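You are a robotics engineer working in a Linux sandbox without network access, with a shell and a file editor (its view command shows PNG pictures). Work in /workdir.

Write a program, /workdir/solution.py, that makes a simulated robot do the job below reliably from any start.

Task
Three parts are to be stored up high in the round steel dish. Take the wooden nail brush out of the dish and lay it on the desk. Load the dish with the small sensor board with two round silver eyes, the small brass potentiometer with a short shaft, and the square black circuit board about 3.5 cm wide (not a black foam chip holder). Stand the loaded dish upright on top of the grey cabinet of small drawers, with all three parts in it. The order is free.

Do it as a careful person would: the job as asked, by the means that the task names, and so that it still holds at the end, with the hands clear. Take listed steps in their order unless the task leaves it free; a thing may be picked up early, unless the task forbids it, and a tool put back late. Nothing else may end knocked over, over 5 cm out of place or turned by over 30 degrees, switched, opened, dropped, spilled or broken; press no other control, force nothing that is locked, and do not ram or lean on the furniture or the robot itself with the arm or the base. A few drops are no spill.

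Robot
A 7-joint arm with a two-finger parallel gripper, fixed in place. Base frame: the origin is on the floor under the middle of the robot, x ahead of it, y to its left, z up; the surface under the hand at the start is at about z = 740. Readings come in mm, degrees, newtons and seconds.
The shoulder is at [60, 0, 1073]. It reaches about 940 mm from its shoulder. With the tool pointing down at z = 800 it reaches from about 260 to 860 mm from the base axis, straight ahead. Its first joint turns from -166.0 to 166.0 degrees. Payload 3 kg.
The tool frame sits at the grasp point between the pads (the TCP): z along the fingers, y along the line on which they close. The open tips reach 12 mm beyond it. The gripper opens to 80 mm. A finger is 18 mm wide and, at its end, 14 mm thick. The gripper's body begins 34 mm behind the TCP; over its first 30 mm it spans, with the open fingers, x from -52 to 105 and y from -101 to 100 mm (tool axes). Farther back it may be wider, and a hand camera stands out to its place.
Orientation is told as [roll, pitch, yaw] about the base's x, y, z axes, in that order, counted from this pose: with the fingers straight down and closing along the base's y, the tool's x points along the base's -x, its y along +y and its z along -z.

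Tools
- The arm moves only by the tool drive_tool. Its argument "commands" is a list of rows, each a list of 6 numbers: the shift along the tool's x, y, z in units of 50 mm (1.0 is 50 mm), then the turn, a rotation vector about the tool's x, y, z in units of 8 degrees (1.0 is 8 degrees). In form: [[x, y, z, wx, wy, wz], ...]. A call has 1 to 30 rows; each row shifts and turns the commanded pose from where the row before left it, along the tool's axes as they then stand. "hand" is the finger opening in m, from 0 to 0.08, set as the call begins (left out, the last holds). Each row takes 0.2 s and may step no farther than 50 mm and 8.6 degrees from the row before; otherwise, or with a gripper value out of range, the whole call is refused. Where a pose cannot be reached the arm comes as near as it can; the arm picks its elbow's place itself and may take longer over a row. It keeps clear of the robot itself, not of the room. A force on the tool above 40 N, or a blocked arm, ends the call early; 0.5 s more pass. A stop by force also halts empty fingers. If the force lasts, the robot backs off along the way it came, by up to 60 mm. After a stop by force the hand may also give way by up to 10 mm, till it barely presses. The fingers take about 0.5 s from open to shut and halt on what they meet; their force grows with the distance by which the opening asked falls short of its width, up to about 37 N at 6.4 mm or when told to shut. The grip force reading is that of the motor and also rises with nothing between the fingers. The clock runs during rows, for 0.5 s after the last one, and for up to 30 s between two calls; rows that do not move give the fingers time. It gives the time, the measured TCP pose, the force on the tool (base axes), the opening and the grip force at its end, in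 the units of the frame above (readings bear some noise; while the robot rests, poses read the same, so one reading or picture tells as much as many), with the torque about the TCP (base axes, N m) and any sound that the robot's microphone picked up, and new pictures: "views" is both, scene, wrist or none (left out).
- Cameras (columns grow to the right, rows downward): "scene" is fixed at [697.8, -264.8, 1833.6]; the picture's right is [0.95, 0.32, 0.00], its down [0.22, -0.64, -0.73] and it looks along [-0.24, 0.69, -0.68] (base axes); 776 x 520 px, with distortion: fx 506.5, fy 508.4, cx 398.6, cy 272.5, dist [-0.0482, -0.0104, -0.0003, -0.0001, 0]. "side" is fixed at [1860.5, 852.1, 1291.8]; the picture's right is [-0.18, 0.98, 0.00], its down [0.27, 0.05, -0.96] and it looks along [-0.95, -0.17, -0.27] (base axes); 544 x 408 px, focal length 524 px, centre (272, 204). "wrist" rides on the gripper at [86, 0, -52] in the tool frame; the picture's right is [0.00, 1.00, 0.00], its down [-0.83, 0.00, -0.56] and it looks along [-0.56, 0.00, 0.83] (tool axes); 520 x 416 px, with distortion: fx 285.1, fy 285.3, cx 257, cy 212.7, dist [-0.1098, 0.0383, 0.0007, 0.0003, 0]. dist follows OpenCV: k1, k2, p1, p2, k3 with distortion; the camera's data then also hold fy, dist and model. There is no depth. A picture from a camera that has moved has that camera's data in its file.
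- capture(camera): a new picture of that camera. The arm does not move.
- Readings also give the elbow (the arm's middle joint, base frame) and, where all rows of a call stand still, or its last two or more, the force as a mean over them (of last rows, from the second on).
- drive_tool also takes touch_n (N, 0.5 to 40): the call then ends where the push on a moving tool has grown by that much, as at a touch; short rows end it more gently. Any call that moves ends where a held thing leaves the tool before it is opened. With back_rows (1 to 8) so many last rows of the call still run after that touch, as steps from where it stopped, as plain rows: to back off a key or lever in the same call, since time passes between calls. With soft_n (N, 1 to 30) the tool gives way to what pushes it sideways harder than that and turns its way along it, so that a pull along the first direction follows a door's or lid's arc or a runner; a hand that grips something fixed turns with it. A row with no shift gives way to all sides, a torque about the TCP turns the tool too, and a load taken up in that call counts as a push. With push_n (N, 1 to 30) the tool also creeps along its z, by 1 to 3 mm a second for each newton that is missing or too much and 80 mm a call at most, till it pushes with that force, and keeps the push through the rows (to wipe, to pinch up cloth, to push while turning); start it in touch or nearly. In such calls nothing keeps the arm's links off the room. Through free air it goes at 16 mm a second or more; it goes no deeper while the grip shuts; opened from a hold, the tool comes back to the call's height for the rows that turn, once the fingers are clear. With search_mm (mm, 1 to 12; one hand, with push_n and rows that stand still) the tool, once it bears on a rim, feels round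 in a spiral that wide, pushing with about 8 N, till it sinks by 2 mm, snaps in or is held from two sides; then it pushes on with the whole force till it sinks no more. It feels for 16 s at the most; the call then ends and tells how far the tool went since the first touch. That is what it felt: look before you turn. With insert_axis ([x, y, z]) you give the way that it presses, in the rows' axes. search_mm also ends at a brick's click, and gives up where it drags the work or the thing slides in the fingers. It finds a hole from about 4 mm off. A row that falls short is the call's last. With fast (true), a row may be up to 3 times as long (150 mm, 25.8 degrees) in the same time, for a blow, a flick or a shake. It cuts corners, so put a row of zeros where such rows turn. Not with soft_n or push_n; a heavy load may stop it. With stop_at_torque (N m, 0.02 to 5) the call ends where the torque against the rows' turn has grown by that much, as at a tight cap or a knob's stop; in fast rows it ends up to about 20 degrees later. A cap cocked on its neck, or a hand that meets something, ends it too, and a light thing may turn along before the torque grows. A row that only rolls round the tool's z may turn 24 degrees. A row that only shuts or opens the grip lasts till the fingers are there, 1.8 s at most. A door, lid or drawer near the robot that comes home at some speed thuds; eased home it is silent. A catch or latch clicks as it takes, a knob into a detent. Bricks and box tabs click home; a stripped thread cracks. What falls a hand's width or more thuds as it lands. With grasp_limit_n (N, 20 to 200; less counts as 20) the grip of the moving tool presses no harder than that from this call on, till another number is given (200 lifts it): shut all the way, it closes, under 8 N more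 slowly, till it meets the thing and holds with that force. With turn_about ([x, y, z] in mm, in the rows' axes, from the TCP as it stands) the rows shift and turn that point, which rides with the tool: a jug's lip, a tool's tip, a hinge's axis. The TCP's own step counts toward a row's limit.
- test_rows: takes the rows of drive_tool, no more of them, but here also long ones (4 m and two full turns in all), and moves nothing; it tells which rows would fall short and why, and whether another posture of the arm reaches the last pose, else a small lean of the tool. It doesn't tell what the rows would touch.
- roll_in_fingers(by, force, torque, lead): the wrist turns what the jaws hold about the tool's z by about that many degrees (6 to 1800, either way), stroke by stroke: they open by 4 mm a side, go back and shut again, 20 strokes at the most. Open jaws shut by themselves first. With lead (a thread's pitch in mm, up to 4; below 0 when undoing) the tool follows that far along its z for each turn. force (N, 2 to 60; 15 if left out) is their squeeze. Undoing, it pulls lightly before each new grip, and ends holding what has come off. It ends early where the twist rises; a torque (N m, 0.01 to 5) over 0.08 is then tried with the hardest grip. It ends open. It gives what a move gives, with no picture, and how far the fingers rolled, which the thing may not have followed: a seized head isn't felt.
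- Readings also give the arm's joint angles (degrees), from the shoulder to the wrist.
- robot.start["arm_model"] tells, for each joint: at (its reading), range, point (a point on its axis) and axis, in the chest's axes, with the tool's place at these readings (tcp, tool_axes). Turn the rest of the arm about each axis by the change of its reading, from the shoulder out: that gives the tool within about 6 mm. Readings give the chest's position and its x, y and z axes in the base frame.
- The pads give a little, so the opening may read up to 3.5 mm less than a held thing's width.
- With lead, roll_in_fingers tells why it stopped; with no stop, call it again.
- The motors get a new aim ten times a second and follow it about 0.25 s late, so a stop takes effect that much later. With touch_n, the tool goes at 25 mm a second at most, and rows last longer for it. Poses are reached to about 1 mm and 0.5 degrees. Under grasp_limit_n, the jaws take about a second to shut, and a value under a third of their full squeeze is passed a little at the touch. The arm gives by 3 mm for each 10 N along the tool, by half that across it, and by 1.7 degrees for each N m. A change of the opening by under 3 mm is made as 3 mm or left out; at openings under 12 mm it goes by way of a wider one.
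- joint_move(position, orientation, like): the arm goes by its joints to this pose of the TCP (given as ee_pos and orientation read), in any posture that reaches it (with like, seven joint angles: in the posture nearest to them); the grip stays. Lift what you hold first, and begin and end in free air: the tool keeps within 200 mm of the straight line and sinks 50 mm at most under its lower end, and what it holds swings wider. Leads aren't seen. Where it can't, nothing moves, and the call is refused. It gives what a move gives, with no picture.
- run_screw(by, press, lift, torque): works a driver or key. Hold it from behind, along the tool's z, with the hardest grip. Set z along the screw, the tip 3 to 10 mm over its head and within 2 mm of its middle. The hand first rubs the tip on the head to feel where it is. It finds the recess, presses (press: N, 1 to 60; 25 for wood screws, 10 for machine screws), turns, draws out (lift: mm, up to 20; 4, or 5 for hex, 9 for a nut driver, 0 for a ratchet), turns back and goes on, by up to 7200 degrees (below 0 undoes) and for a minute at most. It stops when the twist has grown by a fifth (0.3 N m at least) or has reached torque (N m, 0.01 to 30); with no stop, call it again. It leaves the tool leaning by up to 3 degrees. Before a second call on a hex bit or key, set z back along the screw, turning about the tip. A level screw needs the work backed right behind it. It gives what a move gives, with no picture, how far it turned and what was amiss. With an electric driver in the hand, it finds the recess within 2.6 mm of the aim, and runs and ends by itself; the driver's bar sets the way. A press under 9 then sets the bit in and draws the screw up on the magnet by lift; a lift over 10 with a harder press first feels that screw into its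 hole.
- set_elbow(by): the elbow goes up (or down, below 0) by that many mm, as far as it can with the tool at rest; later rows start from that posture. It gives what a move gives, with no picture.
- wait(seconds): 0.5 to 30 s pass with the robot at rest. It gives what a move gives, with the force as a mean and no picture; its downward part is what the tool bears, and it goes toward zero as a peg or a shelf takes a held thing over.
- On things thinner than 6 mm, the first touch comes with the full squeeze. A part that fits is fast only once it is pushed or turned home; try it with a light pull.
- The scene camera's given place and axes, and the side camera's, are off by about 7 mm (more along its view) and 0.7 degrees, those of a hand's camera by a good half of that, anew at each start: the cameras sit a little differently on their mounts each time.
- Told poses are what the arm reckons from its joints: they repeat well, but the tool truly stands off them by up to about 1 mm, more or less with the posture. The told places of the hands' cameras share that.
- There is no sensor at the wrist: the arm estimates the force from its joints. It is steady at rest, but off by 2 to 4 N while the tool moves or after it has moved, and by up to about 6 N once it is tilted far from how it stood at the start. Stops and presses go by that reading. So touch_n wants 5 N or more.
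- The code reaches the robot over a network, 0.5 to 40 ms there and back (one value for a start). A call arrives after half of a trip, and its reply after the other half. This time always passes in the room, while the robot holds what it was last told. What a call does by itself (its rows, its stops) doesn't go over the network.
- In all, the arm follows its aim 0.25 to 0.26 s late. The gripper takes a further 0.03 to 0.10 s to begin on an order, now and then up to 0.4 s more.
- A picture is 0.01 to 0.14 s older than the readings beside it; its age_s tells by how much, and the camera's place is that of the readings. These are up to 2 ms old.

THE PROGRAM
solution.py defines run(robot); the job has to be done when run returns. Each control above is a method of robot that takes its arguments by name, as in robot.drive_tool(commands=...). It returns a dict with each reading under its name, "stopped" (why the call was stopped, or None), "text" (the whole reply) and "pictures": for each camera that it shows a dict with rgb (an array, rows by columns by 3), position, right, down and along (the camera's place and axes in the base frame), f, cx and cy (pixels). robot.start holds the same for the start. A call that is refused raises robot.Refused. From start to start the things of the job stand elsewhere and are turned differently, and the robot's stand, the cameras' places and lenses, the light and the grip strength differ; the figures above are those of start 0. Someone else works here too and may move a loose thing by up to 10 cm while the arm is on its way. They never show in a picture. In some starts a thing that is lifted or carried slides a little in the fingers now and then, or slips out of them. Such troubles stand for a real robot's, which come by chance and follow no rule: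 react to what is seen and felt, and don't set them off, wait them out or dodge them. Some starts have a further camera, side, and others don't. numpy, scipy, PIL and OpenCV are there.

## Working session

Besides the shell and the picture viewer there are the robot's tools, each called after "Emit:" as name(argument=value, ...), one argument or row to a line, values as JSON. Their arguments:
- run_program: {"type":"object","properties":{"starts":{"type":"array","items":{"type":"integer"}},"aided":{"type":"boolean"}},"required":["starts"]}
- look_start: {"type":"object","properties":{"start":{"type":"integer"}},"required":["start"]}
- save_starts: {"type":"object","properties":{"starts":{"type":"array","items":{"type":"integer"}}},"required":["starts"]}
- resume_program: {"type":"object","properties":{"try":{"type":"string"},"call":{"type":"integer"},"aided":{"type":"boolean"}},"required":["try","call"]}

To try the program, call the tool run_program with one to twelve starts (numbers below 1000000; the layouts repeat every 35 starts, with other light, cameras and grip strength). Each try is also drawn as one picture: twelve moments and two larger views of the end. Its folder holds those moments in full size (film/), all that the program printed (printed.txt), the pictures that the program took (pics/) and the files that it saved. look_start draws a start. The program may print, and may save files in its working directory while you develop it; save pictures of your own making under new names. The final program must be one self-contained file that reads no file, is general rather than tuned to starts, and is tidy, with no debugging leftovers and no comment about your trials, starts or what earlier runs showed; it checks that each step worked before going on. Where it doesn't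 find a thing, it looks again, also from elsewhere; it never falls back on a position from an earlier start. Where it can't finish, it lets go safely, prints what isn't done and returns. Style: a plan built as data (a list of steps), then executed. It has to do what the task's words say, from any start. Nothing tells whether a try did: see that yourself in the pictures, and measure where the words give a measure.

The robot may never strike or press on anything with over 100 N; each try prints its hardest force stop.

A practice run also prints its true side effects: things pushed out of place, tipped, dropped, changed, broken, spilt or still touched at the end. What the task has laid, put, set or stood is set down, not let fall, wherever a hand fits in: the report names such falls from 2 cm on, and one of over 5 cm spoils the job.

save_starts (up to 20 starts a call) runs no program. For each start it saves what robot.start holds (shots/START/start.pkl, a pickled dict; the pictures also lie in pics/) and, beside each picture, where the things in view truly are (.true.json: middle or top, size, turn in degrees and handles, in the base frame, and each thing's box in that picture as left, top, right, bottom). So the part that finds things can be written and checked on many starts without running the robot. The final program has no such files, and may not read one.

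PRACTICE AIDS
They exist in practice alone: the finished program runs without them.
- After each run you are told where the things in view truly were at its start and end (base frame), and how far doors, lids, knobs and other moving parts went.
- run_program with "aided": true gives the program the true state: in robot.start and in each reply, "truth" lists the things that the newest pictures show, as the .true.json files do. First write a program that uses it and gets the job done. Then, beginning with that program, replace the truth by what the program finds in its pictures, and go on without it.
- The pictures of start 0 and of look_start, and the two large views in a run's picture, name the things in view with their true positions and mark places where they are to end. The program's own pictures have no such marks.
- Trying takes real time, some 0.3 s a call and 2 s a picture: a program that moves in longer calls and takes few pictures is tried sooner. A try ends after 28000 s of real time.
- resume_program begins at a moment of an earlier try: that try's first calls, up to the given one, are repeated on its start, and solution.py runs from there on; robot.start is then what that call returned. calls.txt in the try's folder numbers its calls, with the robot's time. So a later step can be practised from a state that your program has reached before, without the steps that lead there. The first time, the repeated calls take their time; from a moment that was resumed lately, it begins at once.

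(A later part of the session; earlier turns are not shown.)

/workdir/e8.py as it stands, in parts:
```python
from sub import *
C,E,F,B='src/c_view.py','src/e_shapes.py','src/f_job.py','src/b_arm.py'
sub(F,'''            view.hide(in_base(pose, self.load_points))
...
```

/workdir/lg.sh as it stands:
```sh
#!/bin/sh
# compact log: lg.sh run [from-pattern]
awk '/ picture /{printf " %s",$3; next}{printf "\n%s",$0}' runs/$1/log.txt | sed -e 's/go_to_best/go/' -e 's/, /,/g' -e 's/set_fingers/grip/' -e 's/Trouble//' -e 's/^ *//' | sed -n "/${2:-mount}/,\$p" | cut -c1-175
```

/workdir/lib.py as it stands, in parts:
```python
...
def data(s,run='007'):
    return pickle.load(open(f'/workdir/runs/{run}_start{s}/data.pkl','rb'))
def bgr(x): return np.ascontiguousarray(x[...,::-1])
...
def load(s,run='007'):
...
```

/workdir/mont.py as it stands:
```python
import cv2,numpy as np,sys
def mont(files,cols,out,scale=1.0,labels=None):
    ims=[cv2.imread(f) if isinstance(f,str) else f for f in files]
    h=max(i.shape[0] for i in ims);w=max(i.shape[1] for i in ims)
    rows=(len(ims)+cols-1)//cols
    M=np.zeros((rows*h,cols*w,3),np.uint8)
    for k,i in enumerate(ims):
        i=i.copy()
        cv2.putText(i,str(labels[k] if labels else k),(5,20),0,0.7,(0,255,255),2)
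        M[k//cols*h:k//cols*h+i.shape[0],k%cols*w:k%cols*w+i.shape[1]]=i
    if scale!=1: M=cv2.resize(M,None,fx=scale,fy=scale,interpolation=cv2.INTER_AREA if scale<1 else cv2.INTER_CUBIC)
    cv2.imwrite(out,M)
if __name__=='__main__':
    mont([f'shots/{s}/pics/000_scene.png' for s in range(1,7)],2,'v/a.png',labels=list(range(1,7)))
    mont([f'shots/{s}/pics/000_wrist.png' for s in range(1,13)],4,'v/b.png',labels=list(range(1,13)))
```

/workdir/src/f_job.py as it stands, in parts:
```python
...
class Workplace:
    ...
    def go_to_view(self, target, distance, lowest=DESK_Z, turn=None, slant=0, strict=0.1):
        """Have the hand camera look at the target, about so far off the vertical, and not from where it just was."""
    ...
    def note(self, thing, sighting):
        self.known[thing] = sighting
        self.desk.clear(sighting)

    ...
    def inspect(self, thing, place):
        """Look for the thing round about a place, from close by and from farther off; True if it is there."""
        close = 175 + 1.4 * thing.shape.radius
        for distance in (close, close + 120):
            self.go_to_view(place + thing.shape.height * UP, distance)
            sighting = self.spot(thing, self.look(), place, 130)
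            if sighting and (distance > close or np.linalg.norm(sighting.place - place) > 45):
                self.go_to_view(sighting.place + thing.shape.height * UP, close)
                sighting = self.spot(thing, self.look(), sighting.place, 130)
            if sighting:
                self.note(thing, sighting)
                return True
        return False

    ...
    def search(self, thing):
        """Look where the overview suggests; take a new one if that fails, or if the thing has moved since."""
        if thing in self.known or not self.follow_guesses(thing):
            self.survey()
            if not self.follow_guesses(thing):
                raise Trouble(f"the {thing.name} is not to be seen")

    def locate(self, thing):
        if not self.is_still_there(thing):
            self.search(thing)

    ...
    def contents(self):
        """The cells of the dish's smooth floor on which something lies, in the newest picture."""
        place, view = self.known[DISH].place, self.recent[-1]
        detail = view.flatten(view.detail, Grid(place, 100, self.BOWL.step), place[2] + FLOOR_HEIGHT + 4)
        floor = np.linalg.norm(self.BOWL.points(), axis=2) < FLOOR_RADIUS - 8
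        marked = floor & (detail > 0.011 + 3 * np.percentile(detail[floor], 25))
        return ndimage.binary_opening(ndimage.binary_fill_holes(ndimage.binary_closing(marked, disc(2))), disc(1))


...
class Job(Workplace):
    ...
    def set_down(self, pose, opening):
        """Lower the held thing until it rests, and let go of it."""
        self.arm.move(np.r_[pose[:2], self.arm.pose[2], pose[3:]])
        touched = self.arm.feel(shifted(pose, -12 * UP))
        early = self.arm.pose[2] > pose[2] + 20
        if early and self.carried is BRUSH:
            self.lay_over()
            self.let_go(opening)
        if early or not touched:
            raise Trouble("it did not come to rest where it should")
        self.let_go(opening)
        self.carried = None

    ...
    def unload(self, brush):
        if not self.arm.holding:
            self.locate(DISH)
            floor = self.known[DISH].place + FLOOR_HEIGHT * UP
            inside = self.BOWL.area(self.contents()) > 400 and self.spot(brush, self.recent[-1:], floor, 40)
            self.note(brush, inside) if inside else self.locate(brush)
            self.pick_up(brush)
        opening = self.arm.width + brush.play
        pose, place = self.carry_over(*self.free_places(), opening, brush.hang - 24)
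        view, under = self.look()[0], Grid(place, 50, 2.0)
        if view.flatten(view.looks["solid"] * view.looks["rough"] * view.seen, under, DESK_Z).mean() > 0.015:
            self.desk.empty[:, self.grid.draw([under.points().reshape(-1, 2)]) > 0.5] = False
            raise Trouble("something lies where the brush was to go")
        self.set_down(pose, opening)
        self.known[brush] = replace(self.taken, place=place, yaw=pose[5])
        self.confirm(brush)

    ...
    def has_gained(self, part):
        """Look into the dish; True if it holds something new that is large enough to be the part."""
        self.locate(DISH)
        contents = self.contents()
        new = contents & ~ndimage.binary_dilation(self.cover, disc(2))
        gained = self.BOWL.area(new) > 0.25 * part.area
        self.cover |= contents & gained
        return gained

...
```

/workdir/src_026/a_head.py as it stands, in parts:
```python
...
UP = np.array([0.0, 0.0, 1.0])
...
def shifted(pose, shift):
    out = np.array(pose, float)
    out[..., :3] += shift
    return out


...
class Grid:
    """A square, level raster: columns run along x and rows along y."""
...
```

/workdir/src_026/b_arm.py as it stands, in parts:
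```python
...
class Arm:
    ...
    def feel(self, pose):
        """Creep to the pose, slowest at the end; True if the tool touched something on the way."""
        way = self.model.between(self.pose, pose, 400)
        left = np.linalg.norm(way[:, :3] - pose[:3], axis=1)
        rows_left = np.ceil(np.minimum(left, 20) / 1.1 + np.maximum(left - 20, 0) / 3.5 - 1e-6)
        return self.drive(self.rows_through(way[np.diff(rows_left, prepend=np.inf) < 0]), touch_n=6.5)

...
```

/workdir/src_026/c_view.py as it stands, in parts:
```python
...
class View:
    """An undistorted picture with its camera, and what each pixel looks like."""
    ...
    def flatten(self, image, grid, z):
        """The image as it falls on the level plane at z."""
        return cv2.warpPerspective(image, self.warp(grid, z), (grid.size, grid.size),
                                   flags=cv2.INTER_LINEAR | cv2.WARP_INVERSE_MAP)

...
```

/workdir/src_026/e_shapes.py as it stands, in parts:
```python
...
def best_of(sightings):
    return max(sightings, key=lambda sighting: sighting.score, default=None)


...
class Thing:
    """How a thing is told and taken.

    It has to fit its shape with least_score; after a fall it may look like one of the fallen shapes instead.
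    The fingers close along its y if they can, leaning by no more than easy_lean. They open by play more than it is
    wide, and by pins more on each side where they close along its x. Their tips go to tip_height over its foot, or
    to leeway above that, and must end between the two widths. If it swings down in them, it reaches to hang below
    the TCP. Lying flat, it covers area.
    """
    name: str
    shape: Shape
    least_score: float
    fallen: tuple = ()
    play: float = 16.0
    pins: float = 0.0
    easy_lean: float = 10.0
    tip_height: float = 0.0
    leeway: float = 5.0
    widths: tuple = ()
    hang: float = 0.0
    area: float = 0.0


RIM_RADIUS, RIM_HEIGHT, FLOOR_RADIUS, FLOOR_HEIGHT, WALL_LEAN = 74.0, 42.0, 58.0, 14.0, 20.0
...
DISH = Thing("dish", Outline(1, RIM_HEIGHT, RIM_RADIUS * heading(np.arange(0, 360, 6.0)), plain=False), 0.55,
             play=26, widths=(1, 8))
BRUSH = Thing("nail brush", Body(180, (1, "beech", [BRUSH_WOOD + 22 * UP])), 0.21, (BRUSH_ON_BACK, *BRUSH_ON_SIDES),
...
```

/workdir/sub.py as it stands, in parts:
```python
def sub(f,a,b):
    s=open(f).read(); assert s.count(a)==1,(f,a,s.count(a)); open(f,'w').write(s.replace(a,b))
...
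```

Emit:
run_program(
  starts=[111,112,28],
)

```text
start 111: the program ran to its end; ended at 257 s after 155 calls; force stops 0; side effects: none; picture: runs/027_start111/film.png
truly, at the start (base frame, mm): nail brush middle [390.0, -150.0, 771.0], turned -90.0 degrees; electronics desk top [500.0, -430.0, 740.0], turned -90.0 degrees; distance sensor middle [451.0, -470.0, 747.0], turned 140.0 degrees; parts dish top [390.0, -150.0, 754.0], turned -90.0 degrees; brass potentiometer middle [327.0, -483.0, 748.0], turned 139.0 degrees; stepper driver board middle [400.0, -288.0, 744.0], turned -14.0 degrees; steel parts dish middle [390.0, -150.0, 761.0], turned -90.0 degrees; small parts cabinet top top [885.0, 60.0, 1040.0], turned -90.0 degrees
truly, at the end (base frame, mm): nail brush middle [391.0, -149.0, 771.0], turned -89.0 degrees; electronics desk top [500.0, -430.0, 740.0], turned -90.0 degrees; distance sensor middle [451.0, -470.0, 747.0], turned 140.0 degrees; parts dish top [390.0, -150.0, 754.0], turned -90.0 degrees; brass potentiometer middle [327.0, -483.0, 748.0], turned 139.0 degrees; stepper driver board middle [400.0, -288.0, 744.0], turned -14.0 degrees; steel parts dish middle [390.0, -150.0, 761.0], turned -90.0 degrees; small parts cabinet top top [885.0, 60.0, 1040.0], turned -90.0 degrees; driver chip middle [394.0, -293.0, 747.0], turned -14.0 degrees; black jumper cap middle [411.0, -293.0, 747.0], turned -14.0 degrees; supply lead plug middle [563.0, -131.0, 768.0], turned -90.0 degrees; LED lamp board middle [555.0, -150.0, 749.0], turned -90.0 degrees; supply lead middle [632.0, -161.0, 760.0]; soldering iron middle [556.0, -364.0, 780.0], turned -90.0 degrees; iron stand middle [555.0, -378.0, 763.0],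 turned -90.0 degrees; iron cord middle [633.0, -275.0, 751.0]
truly, parts that move: top second small parts cabinet drawer slides from 0 (shut) to 125 (open) mm: 0 at the start, 0 to 0 on the way, 0 at the end; top third small parts cabinet drawer slides from 0 (shut) to 125 (open) mm: 0 at the start, 0 to 0 on the way, 0 at the end; top left small parts cabinet drawer slides from 0 (shut) to 125 (open) mm: 0 at the start, 0 to 0 on the way, 0 at the end; top right small parts cabinet drawer slides from 0 (shut) to 125 (open) mm: 0 at the start, 0 to 0 on the way, 0 at the end; voltage dial turns from 0 (shut) to 270 (open) degrees: 0 at the start, 0 to 0 on the way, 0 at the end; supply power key slides from 0 (shut) to 2 (open) mm: -0 at the start, -0 to -0 on the way, -0 at the end; second right small parts cabinet drawer slides from 0 (shut) to 125 (open) mm: 0 at the start, 0 to 0 on the way, 0 at the end; heat dial turns from 0 (shut) to 270 (open) degrees: 0 at the start, 0 to 0 on the way, 0 at the end
Trying to lay the nail brush on the desk: it did not come to rest where it should.
Trying to lay the nail brush on the desk: it did not come to rest where it should.
Trying to lay the nail brush on the desk: it did not come to rest where it should.
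Trying to lay the nail brush on the desk: it did not come to rest where it should.
Trying to lay the nail brush on the desk: it did not come to rest where it should.
Trying to lay the nail brush on the desk: it did not come to rest where it should.
Trying to lay the nail brush on the desk: it did not come to rest where it should.
Trying to lay the nail brush on the desk: it did not come to rest where it should.
Not done: lay the nail brush on the desk; empty; put the sensor board in the dish; put the black board in the dish; put the potentiometer in the dish.

start 112: the program ran to its end; ended at 331 s after 208 calls; force stops 0; side effects: none; picture: runs/027_start112/film.png
truly, at the start (base frame, mm): nail brush middle [340.0, -150.0, 771.0], turned -90.0 degrees; electronics desk top [450.0, -430.0, 740.0], turned -90.0 degrees; distance sensor middle [356.0, -376.0, 747.0], turned -93.0 degrees; parts dish top [340.0, -150.0, 754.0], turned -90.0 degrees; brass potentiometer middle [449.0, -196.0, 748.0], turned 2.0 degrees; stepper driver board middle [246.0, -381.0, 744.0], turned 51.0 degrees; steel parts dish middle [340.0, -150.0, 761.0], turned -90.0 degrees; small parts cabinet top top [835.0, 60.0, 1040.0], turned -90.0 degrees
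truly, at the end (base frame, mm): nail brush middle [339.0, -531.0, 757.0], turned -90.0 degrees; electronics desk top [450.0, -430.0, 740.0], turned -90.0 degrees; distance sensor middle [308.0, -161.0, 761.0], turned -73.0 degrees; parts dish top [340.0, -150.0, 754.0], turned -90.0 degrees; brass potentiometer middle [342.0, -122.0, 762.0], turned -18.0 degrees; stepper driver board middle [367.0, -166.0, 758.0], turned 151.0 degrees; steel parts dish middle [340.0, -150.0, 761.0], turned -90.0 degrees; small parts cabinet top top [835.0, 60.0, 1040.0], turned -90.0 degrees; driver chip middle [374.0, -163.0, 761.0], turned 151.0 degrees; black jumper cap middle [357.0, -159.0, 761.0], turned 151.0 degrees; brass potentiometer shaft middle [354.0, -121.0, 762.0], turned to 0.0 degrees (shut 0.0, open 300.0); supply lead plug middle [513.0, -131.0, 768.0], turned -90.0 degrees; LED lamp board middle [505.0, -150.0, 749.0], turned -90.0 degrees; soldering iron middle [506.0, -364.0, 780.0], turned -90.0 degrees; supply lead middle [582.0, -160.0, 760.0]; iron stand middle [505.0, -378.0, 763.0], turned -90.0 degrees
truly, parts that move: top second small parts cabinet drawer slides from 0 (shut) to 125 (open) mm: 0 at the start, 0 to 0 on the way, 0 at the end; top left small parts cabinet drawer slides from 0 (shut) to 125 (open) mm: 0 at the start, 0 to 0 on the way, 0 at the end; top third small parts cabinet drawer slides from 0 (shut) to 125 (open) mm: 0 at the start, 0 to 0 on the way, 0 at the end; top right small parts cabinet drawer slides from 0 (shut) to 125 (open) mm: 0 at the start, 0 to 0 on the way, 0 at the end; second right small parts cabinet drawer slides from 0 (shut) to 125 (open) mm: 0 at the start, 0 to 0 on the way, 0 at the end; second third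 small parts cabinet drawer slides from 0 (shut) to 125 (open) mm: 0 at the start, 0 to 0 on the way, 0 at the end; supply power key slides from 0 (shut) to 2 (open) mm: -0 at the start, -0 to -0 on the way, -0 at the end; third right small parts cabinet drawer slides from 0 (shut) to 125 (open) mm: 0 at the start, 0 to 0 on the way, 0 at the end
Done: the brush lies on the desk and the loaded dish stands on the cabinet.

start 28: the program ran to its end; ended at 306 s after 193 calls; force stops 0; side effects: none; picture: runs/027_start28/film.png
truly, at the start (base frame, mm): nail brush middle [200.0, 390.0, 771.0], turned 0.0 degrees; electronics desk top [480.0, 500.0, 740.0], turned 0.0 degrees; distance sensor middle [389.0, 321.0, 747.0], turned -83.0 degrees; parts dish top [200.0, 390.0, 754.0], turned 0.0 degrees; brass potentiometer middle [325.0, 339.0, 748.0], turned 152.0 degrees; stepper driver board middle [630.0, 314.0, 744.0], turned -98.0 degrees; steel parts dish middle [200.0, 390.0, 761.0], turned 0.0 degrees; small parts cabinet top top [-10.0, 885.0, 1040.0], turned 0.0 degrees
truly, at the end (base frame, mm): nail brush middle [507.0, 401.0, 757.0], turned 0.0 degrees; electronics desk top [480.0, 500.0, 740.0], turned 0.0 degrees; distance sensor middle [224.0, 393.0, 761.0], turned -84.0 degrees; parts dish top [200.0, 390.0, 754.0], turned 0.0 degrees; brass potentiometer middle [180.0, 418.0, 762.0], turned -146.0 degrees; stepper driver board middle [186.0, 373.0, 758.0], turned -138.0 degrees; steel parts dish middle [200.0, 390.0, 761.0], turned 0.0 degrees; small parts cabinet top top [-10.0, 885.0, 1040.0], turned 0.0 degrees; brass potentiometer shaft middle [173.0, 408.0, 762.0], turned to 0.0 degrees (shut 0.0, open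 300.0); black jumper cap middle [176.0, 366.0, 761.0], turned -138.0 degrees; driver chip middle [185.0, 380.0, 761.0], turned -138.0 degrees; supply lead plug middle [181.0, 563.0, 768.0], turned 0.0 degrees; LED lamp board middle [200.0, 555.0, 749.0], turned 0.0 degrees; microfibre cloth middle [-108.0, 389.0, 761.0], its own corners [[-211.0, 434.0, 743.0], [-95.0, 470.0, 743.0], [22.0, 339.0, 743.0], [-167.0, 389.0, 804.0]], 28% lying open; supply lead middle [210.0, 632.0, 760.0]; cross screwdriver middle [50.0, 625.0, 755.0], turned 4.0 degrees
truly, parts that move: top second small parts cabinet drawer slides from 0 (shut) to 125 (open) mm: 0 at the start, 0 to 0 on the way, 0 at the end; top left small parts cabinet drawer slides from 0 (shut) to 125 (open) mm: 0 at the start, 0 to 0 on the way, 0 at the end; top third small parts cabinet drawer slides from 0 (shut) to 125 (open) mm: 0 at the start, 0 to 0 on the way, 0 at the end; top right small parts cabinet drawer slides from 0 (shut) to 125 (open) mm: 0 at the start, 0 to 0 on the way, 0 at the end; voltage dial turns from 0 (shut) to 270 (open) degrees: 0 at the start, 0 to 0 on the way, 0 at the end; supply power key slides from 0 (shut) to 2 (open) mm: -0 at the start, -0 to -0 on the way, -0 at the end; heat dial turns from 0 (shut) to 270 (open) degrees: 0 at the start, 0 to 0 on the way, 0 at the end; station power key slides from 0 (shut) to 2 (open) mm: -0 at the start, -0 to -0 on the way, -0 at the end
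Done: the brush lies on the desk and the loaded dish stands on the cabinet.
```

```bash
cd /workdir; ./lg.sh 027_start111 "nail brush" | head -60; echo; ./lg.sh 026_start111 "nail brush" | head -16
```

```text
88.0 spot nail brush None
88.0 guesses nail brush [[394,-146],[774,-102],[750,236],[506,234]]
92.6 go [460,-152,934,0,24,-6] cost 1.0 q [-18,4,-1,132,-6,67,-10] #13
92.6 spot nail brush ([390,-151,740],91,0.34)
97.4 go [391,-163,821,0,10,-89] cost 1.7 q [-21,6,-5,157,24,24,40]
98.7 grip 58 -> 58.1 #14
98.7 confirm nail brush [-0.4,0.0,0.0] ([390,-151,740],91,0.39)
106.7 feel True at [390.2,-152.9,767.4] aim [390.1,-152.5,765.4] F [-0.1,-1.8,0.9] w 58.1
108.1 grip 0 -> 35.3
109.8 route_to via [[496,-202,863],[344,-528,863]]
122.1 go [388,-609,832,0,10,-89] cost -6.5 q [-51,48,-15,81,18,62,16] #15
131.4 feel False at [387.8,-609.9,756.7] aim [388.1,-609.8,755.2] F [-0.7,-1.1,0.7] w 35.3
137.4 go [388,-610,833,0,10,-89] cost -6.5 q [-51,48,-15,82,18,62,17] #16
146.7 feel False at [387.6,-610.4,756.9] aim [388.1,-609.8,755.2] F [0.7,0.0,0.3] w 35.3
152.8 go [388,-610,833,0,10,-89] cost -6.5 q [-51,48,-16,82,18,62,16] #17
162.1 feel False at [388.3,-609.7,753.9] aim [388.1,-609.8,755.2] F [0.3,-0.9,0.3] w 35.3
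167.7 go [388,-610,833,0,10,-89] cost -6.5 q [-51,48,-16,81,18,62,16] #18
177.0 feel False at [388.5,-610.0,755.9] aim [388.1,-609.8,755.2] F [-1.1,-0.4,-0.8] w 35.3
183.0 go [388,-610,833,0,10,-89] cost -6.5 q [-51,48,-16,81,18,62,16] #19
192.3 feel False at [388.6,-610.1,756.5] aim [388.1,-609.8,755.2] F [0.0,-0.5,0.0] w 35.3
198.0 go [388,-610,833,0,10,-89] cost -6.5 q [-51,48,-16,81,18,62,16] #20
207.3 feel False at [388.4,-609.5,756.0] aim [388.1,-609.8,755.2] F [-0.6,-1.5,0.8] w 35.3
213.1 go [387,-610,834,0,10,-89] cost -6.5 q [-51,48,-16,82,18,62,16] #21
222.6 feel False at [388.2,-610.4,754.7] aim [388.1,-609.8,755.2] F [-0.7,-3.0,0.7] w 35.3
228.7 go [388,-610,833,0,10,-89] cost -6.5 q [-51,48,-16,82,19,62,16] #22
238.0 feel False at [387.7,-610.1,756.6] aim [388.1,-609.8,755.2] F [-0.9,-2.0,-0.4] w 35.3
239.8 route_to via [[344,-529,842],[496,-202,842]]
249.4 go [390,-152,812,0,10,-89] cost 0.0 q [-20,7,-4,158,27,21,39]
252.9 feel True at [390.5,-152.9,767.4] aim [390.1,-152.5,740.0] F [-0.4,-0.9,2.0] w 35.3
255.1 grip 50 -> 50.4
cpu 64

99.2 spot nail brush ([393,-152,754],96,0.23)
105.5 go [394,-163,837,0,10,-84] cost 1.3 q [-25,3,-2,157,19,27,40]
106.9 grip 58 -> 58.1 #13
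106.9 confirm nail brush [-4.4,2.0,0.0] ([389,-150,754],90,0.56)
115.2 feel False at [389.1,-152.1,779.8] aim [388.7,-151.7,779.4] F [-0.1,-2.5,0.6] w 58.1
116.6 grip 0 -> 35.3
118.3 route_to via [[496,-201,862],[345,-528,862]]
130.8 go [388,-609,831,0,10,-90] cost -6.5 q [-54,48,-11,81,14,61,20] #14
138.0 feel True at [388.7,-610.4,765.7] aim [388.6,-609.7,753.9] F [0.2,-1.8,2.4] w 35.3
140.1 grip 57 -> 57.4 #15
141.9 confirm nail brush [-1.2,0.8,0.0] ([387,-607,740],-90,0.52)
141.9 guesses sensor board [[444,-478],[556,-176],[620,86],[556,-132]]
147.3 go [447,-544,881,0,24,-87] cost 0.2 q [-53,47,-8,74,17,81,22] #16
147.3 spot sensor board ([446,-474,740],51,0.88)
155.1 go [446,-474,811,0,0,51] cost 0.0 q [-65,34,14,113,-14,35,-93]
156.3 grip 61 -> 60.5 #17
```

View /workdir/runs/027_start111/film.png

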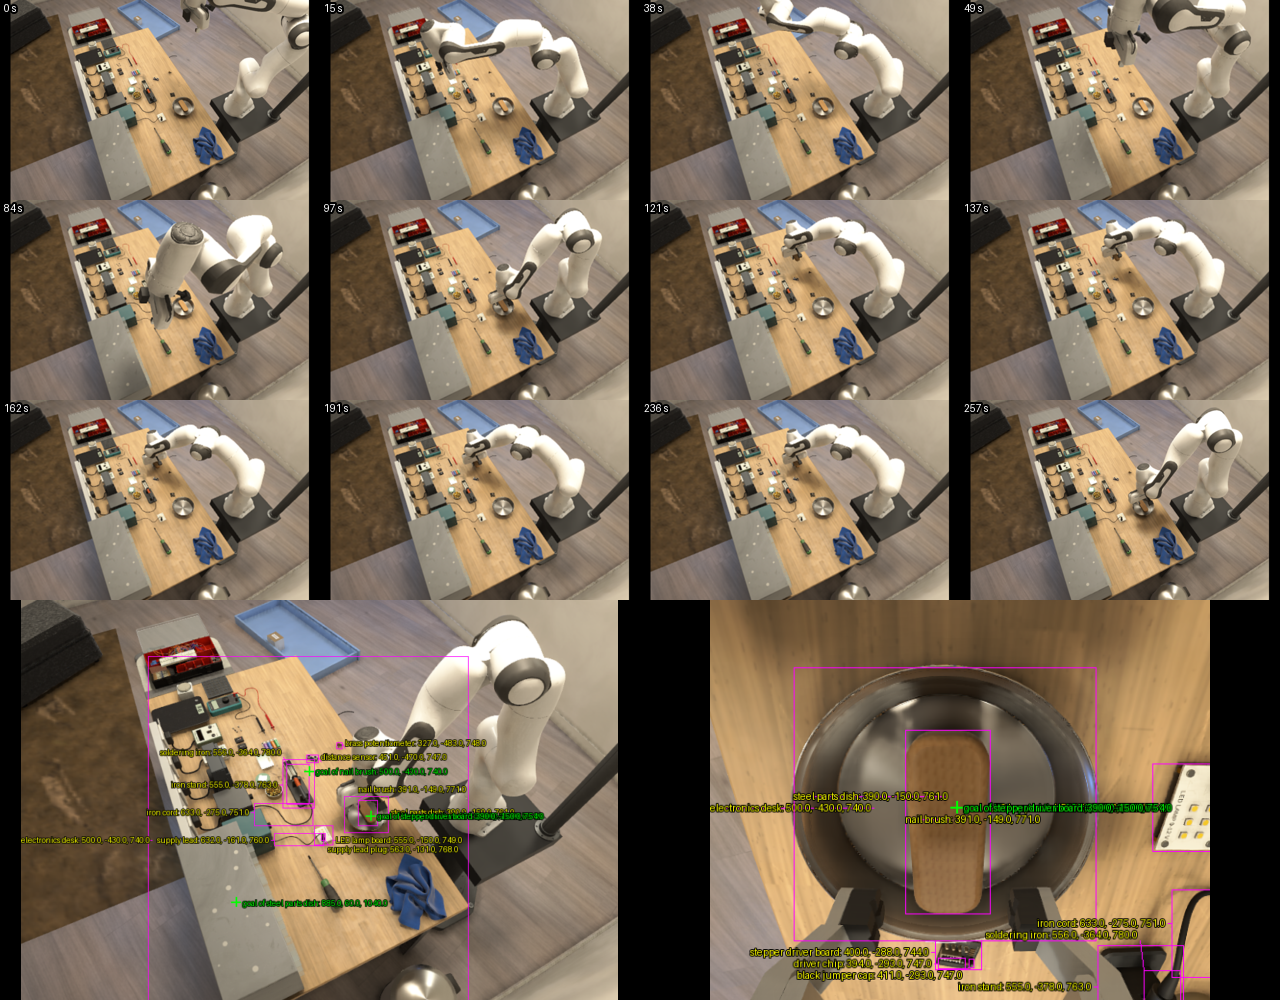

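```bash
cd /workdir; cat > t18.py <<'EOF'
from lib import *
import sys
L=[]
for run in ('027_start111','027_start112','027_start28'):
    d=pickle.load(open('runs/'+run+'/data.pkl','rb')); out=[]
    for i,r in enumerate([r for r in d['rec'] if r[0]=='cover']):
        v=View(d['pics'][r[1]][0][0],d['wood']); v.place=v.place+v.axes@d['mount']
        ray=r[2]+[0,0,14]-v.place; ray/=np.linalg.norm(ray)
        T=lambda u: np.degrees(np.arctan2(np.hypot(*u[:2]),-u[2]))
        s=best_of(DISH.shape.search([v],r[2],130,0))
        out.append(f'{T(ray):.0f}/{s.score:.2f}/{r[3].sum()*4}')
        g=Grid(r[2],80,1.0); z=r[2][2]+18
        a=bgr(v.flatten(v.rgb,g,z)); m=cv2.resize(r[3][10:-10,10:-10].astype(np.uint8),a.shape[:2],interpolation=0)
        cs,_=cv2.findContours(m,cv2.RETR_LIST,cv2.CHAIN_APPROX_NONE); cv2.drawContours(a,cs,-1,(0,0,255),1)
        if (run[-3:]=='111') or (i>0 and (i-1)%5!=4 and (i-1)//5!=2) : L.append(a)
    print(run,' '.join(out))
mont(L[1:]+L[:1],8,'v/a.png',1.0)
EOF
python t18.py
```

```text
027_start111 1/0.82/1312
027_start112 2/0.83/1784 2/0.79/0 16/0.82/220 22/0.80/212 28/0.75/0 34/0.73/0 1/0.80/328 17/0.80/1580 22/0.79/1772 28/0.77/1400 34/0.72/1600 1/0.81/1616 16/0.81/3188 22/0.78/2936 28/0.75/3248 34/0.71/3304 2/0.80/3372 16/0.78/3428 22/0.78/3764 28/0.75/3388 34/0.70/3744
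027_start28 2/0.83/1652 1/0.81/0 16/0.75/300 22/0.77/188 28/0.78/112 34/0.68/0 2/0.82/900 16/0.76/1576 22/0.76/1836 28/0.77/1740 34/0.68/1612 3/0.83/2704 16/0.81/3728 22/0.76/3444 28/0.74/3328 34/0.66/3464 2/0.83/2556 16/0.80/3968 22/0.80/4028 28/0.80/4344 34/0.79/4928
```

View /workdir/v/a.png

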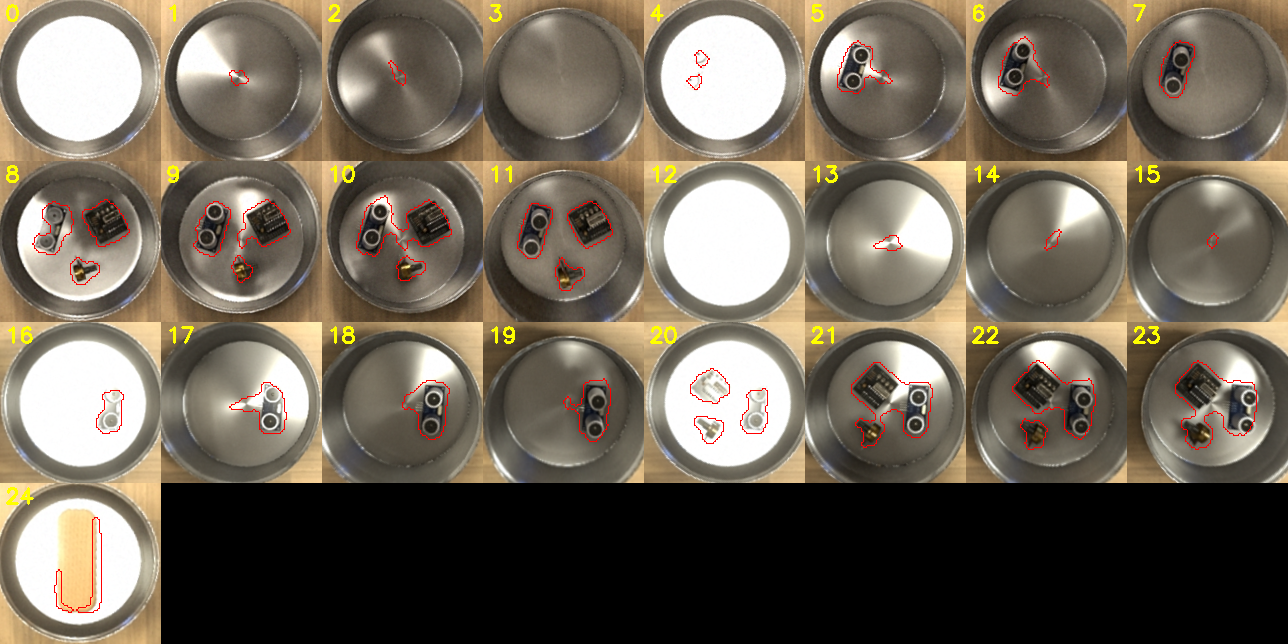

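```bash
cd /workdir; grep -B6 -A4 STOP runs/026_start112/log.txt | cut -c1-220 | head -40; grep -h STOP runs/02[3-7]_*/log.txt | grep -v "left the tool" | cut -c1-200 | head -20
```

```text
 371.3 picture #50
 371.3 spot black board ([247, -381, 740], 51, 0.9)
 376.9 go_to_best [243, -386, 806, 0, -5, 51] cost 1.7 q [-48, 15, -14, 148, 22, 21, -134]
 378.1 set_fingers 50 -> 50.6
 378.1 picture #51
 378.1 confirm black board [0.0, 0.0, 0.0] ([247, -381, 740], 51, 0.86)
 385.9 STOP drive_tool {'touch_n': 6.5} | stopped in row 26: the force on the tool passed its limit at 40 N (the readings are from a | 
 385.9 feel True at [245.6, -381.2, 753.4] aim [246.1, -381.2, 747.7] F [0.6, -1.0, 1.1] w 50.6
 387.2 set_fingers 0 -> 32.6
 395.9 go_to_best [360, -164, 832, 0, -5, 131] cost -1.7 q [-33, 0, 4, 164, 5, 22, -164]
 395.9 picture #52
 292.4 STOP drive_tool {'hand': 0.08} |  | heard: thud
 114.9 STOP drive_tool {'hand': 0.08} |  | heard: thud
 116.2 STOP drive_tool {'hand': 0.08} |  | heard: thud, thud
 117.7 STOP drive_tool {'hand': 0.0} |  | heard: thud
 217.3 STOP drive_tool {'hand': 0.0} | stopped in row 1: the force on the tool passed its limit at 40 N (the readings are from af | 
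 385.9 STOP drive_tool {'touch_n': 6.5} | stopped in row 26: the force on the tool passed its limit at 40 N (the readings are from a | 
```

```bash
cd /workdir; python - <<'EOF'
from sub import sub
f='src/f_job.py'
sub(f,'''            self.go_to_view(place + thing.shape.height * UP, distance)
''','''            self.go_to_view(place + thing.shape.height * UP, distance, slant=thing.slant)
''')
sub(f,'''                self.go_to_view(sighting.place + thing.shape.height * UP, close)
''','''                self.go_to_view(sighting.place + thing.shape.height * UP, close, slant=thing.slant)
''')
sub(f,'place[2] + FLOOR_HEIGHT + 4)','place[2] + FLOOR_HEIGHT + 6)')
sub(f,'''        touched = self.arm.feel(shifted(pose, -12 * UP))
''','''        touched = any(self.arm.feel(shifted(pose, -depth * UP)) for depth in (12, 30))
''')
sub(f,'''            self.note(brush, inside) if inside else self.locate(brush)
''','''            self.note(brush, inside) if inside else self.locate(brush)
            if np.linalg.norm(self.known[brush].place - floor) < FLOOR_RADIUS:
                self.known[brush].place[2] = floor[2]
''')
sub(f,'> 0.25 * part.area','> 0.5 * part.area')
f='src/e_shapes.py'
sub(f,'''    It has to fit its shape with least_score; after a fall it may look like one of the fallen shapes instead.
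    The fingers''','''    It has to fit its shape with least_score; after a fall it may look like one of the fallen shapes instead.
    It is best seen from slant off the vertical: steel glares when it is seen from straight above.
    The fingers''')
sub(f,'''    fallen: tuple = ()
''','''    fallen: tuple = ()
    slant: float = 0.0
''')
sub(f,'''             play=26, widths=(1, 8))''','''             slant=28, play=26, widths=(1, 8))''')
EOF
./mk.sh debug.py
```

```text
1238 solution.py
```

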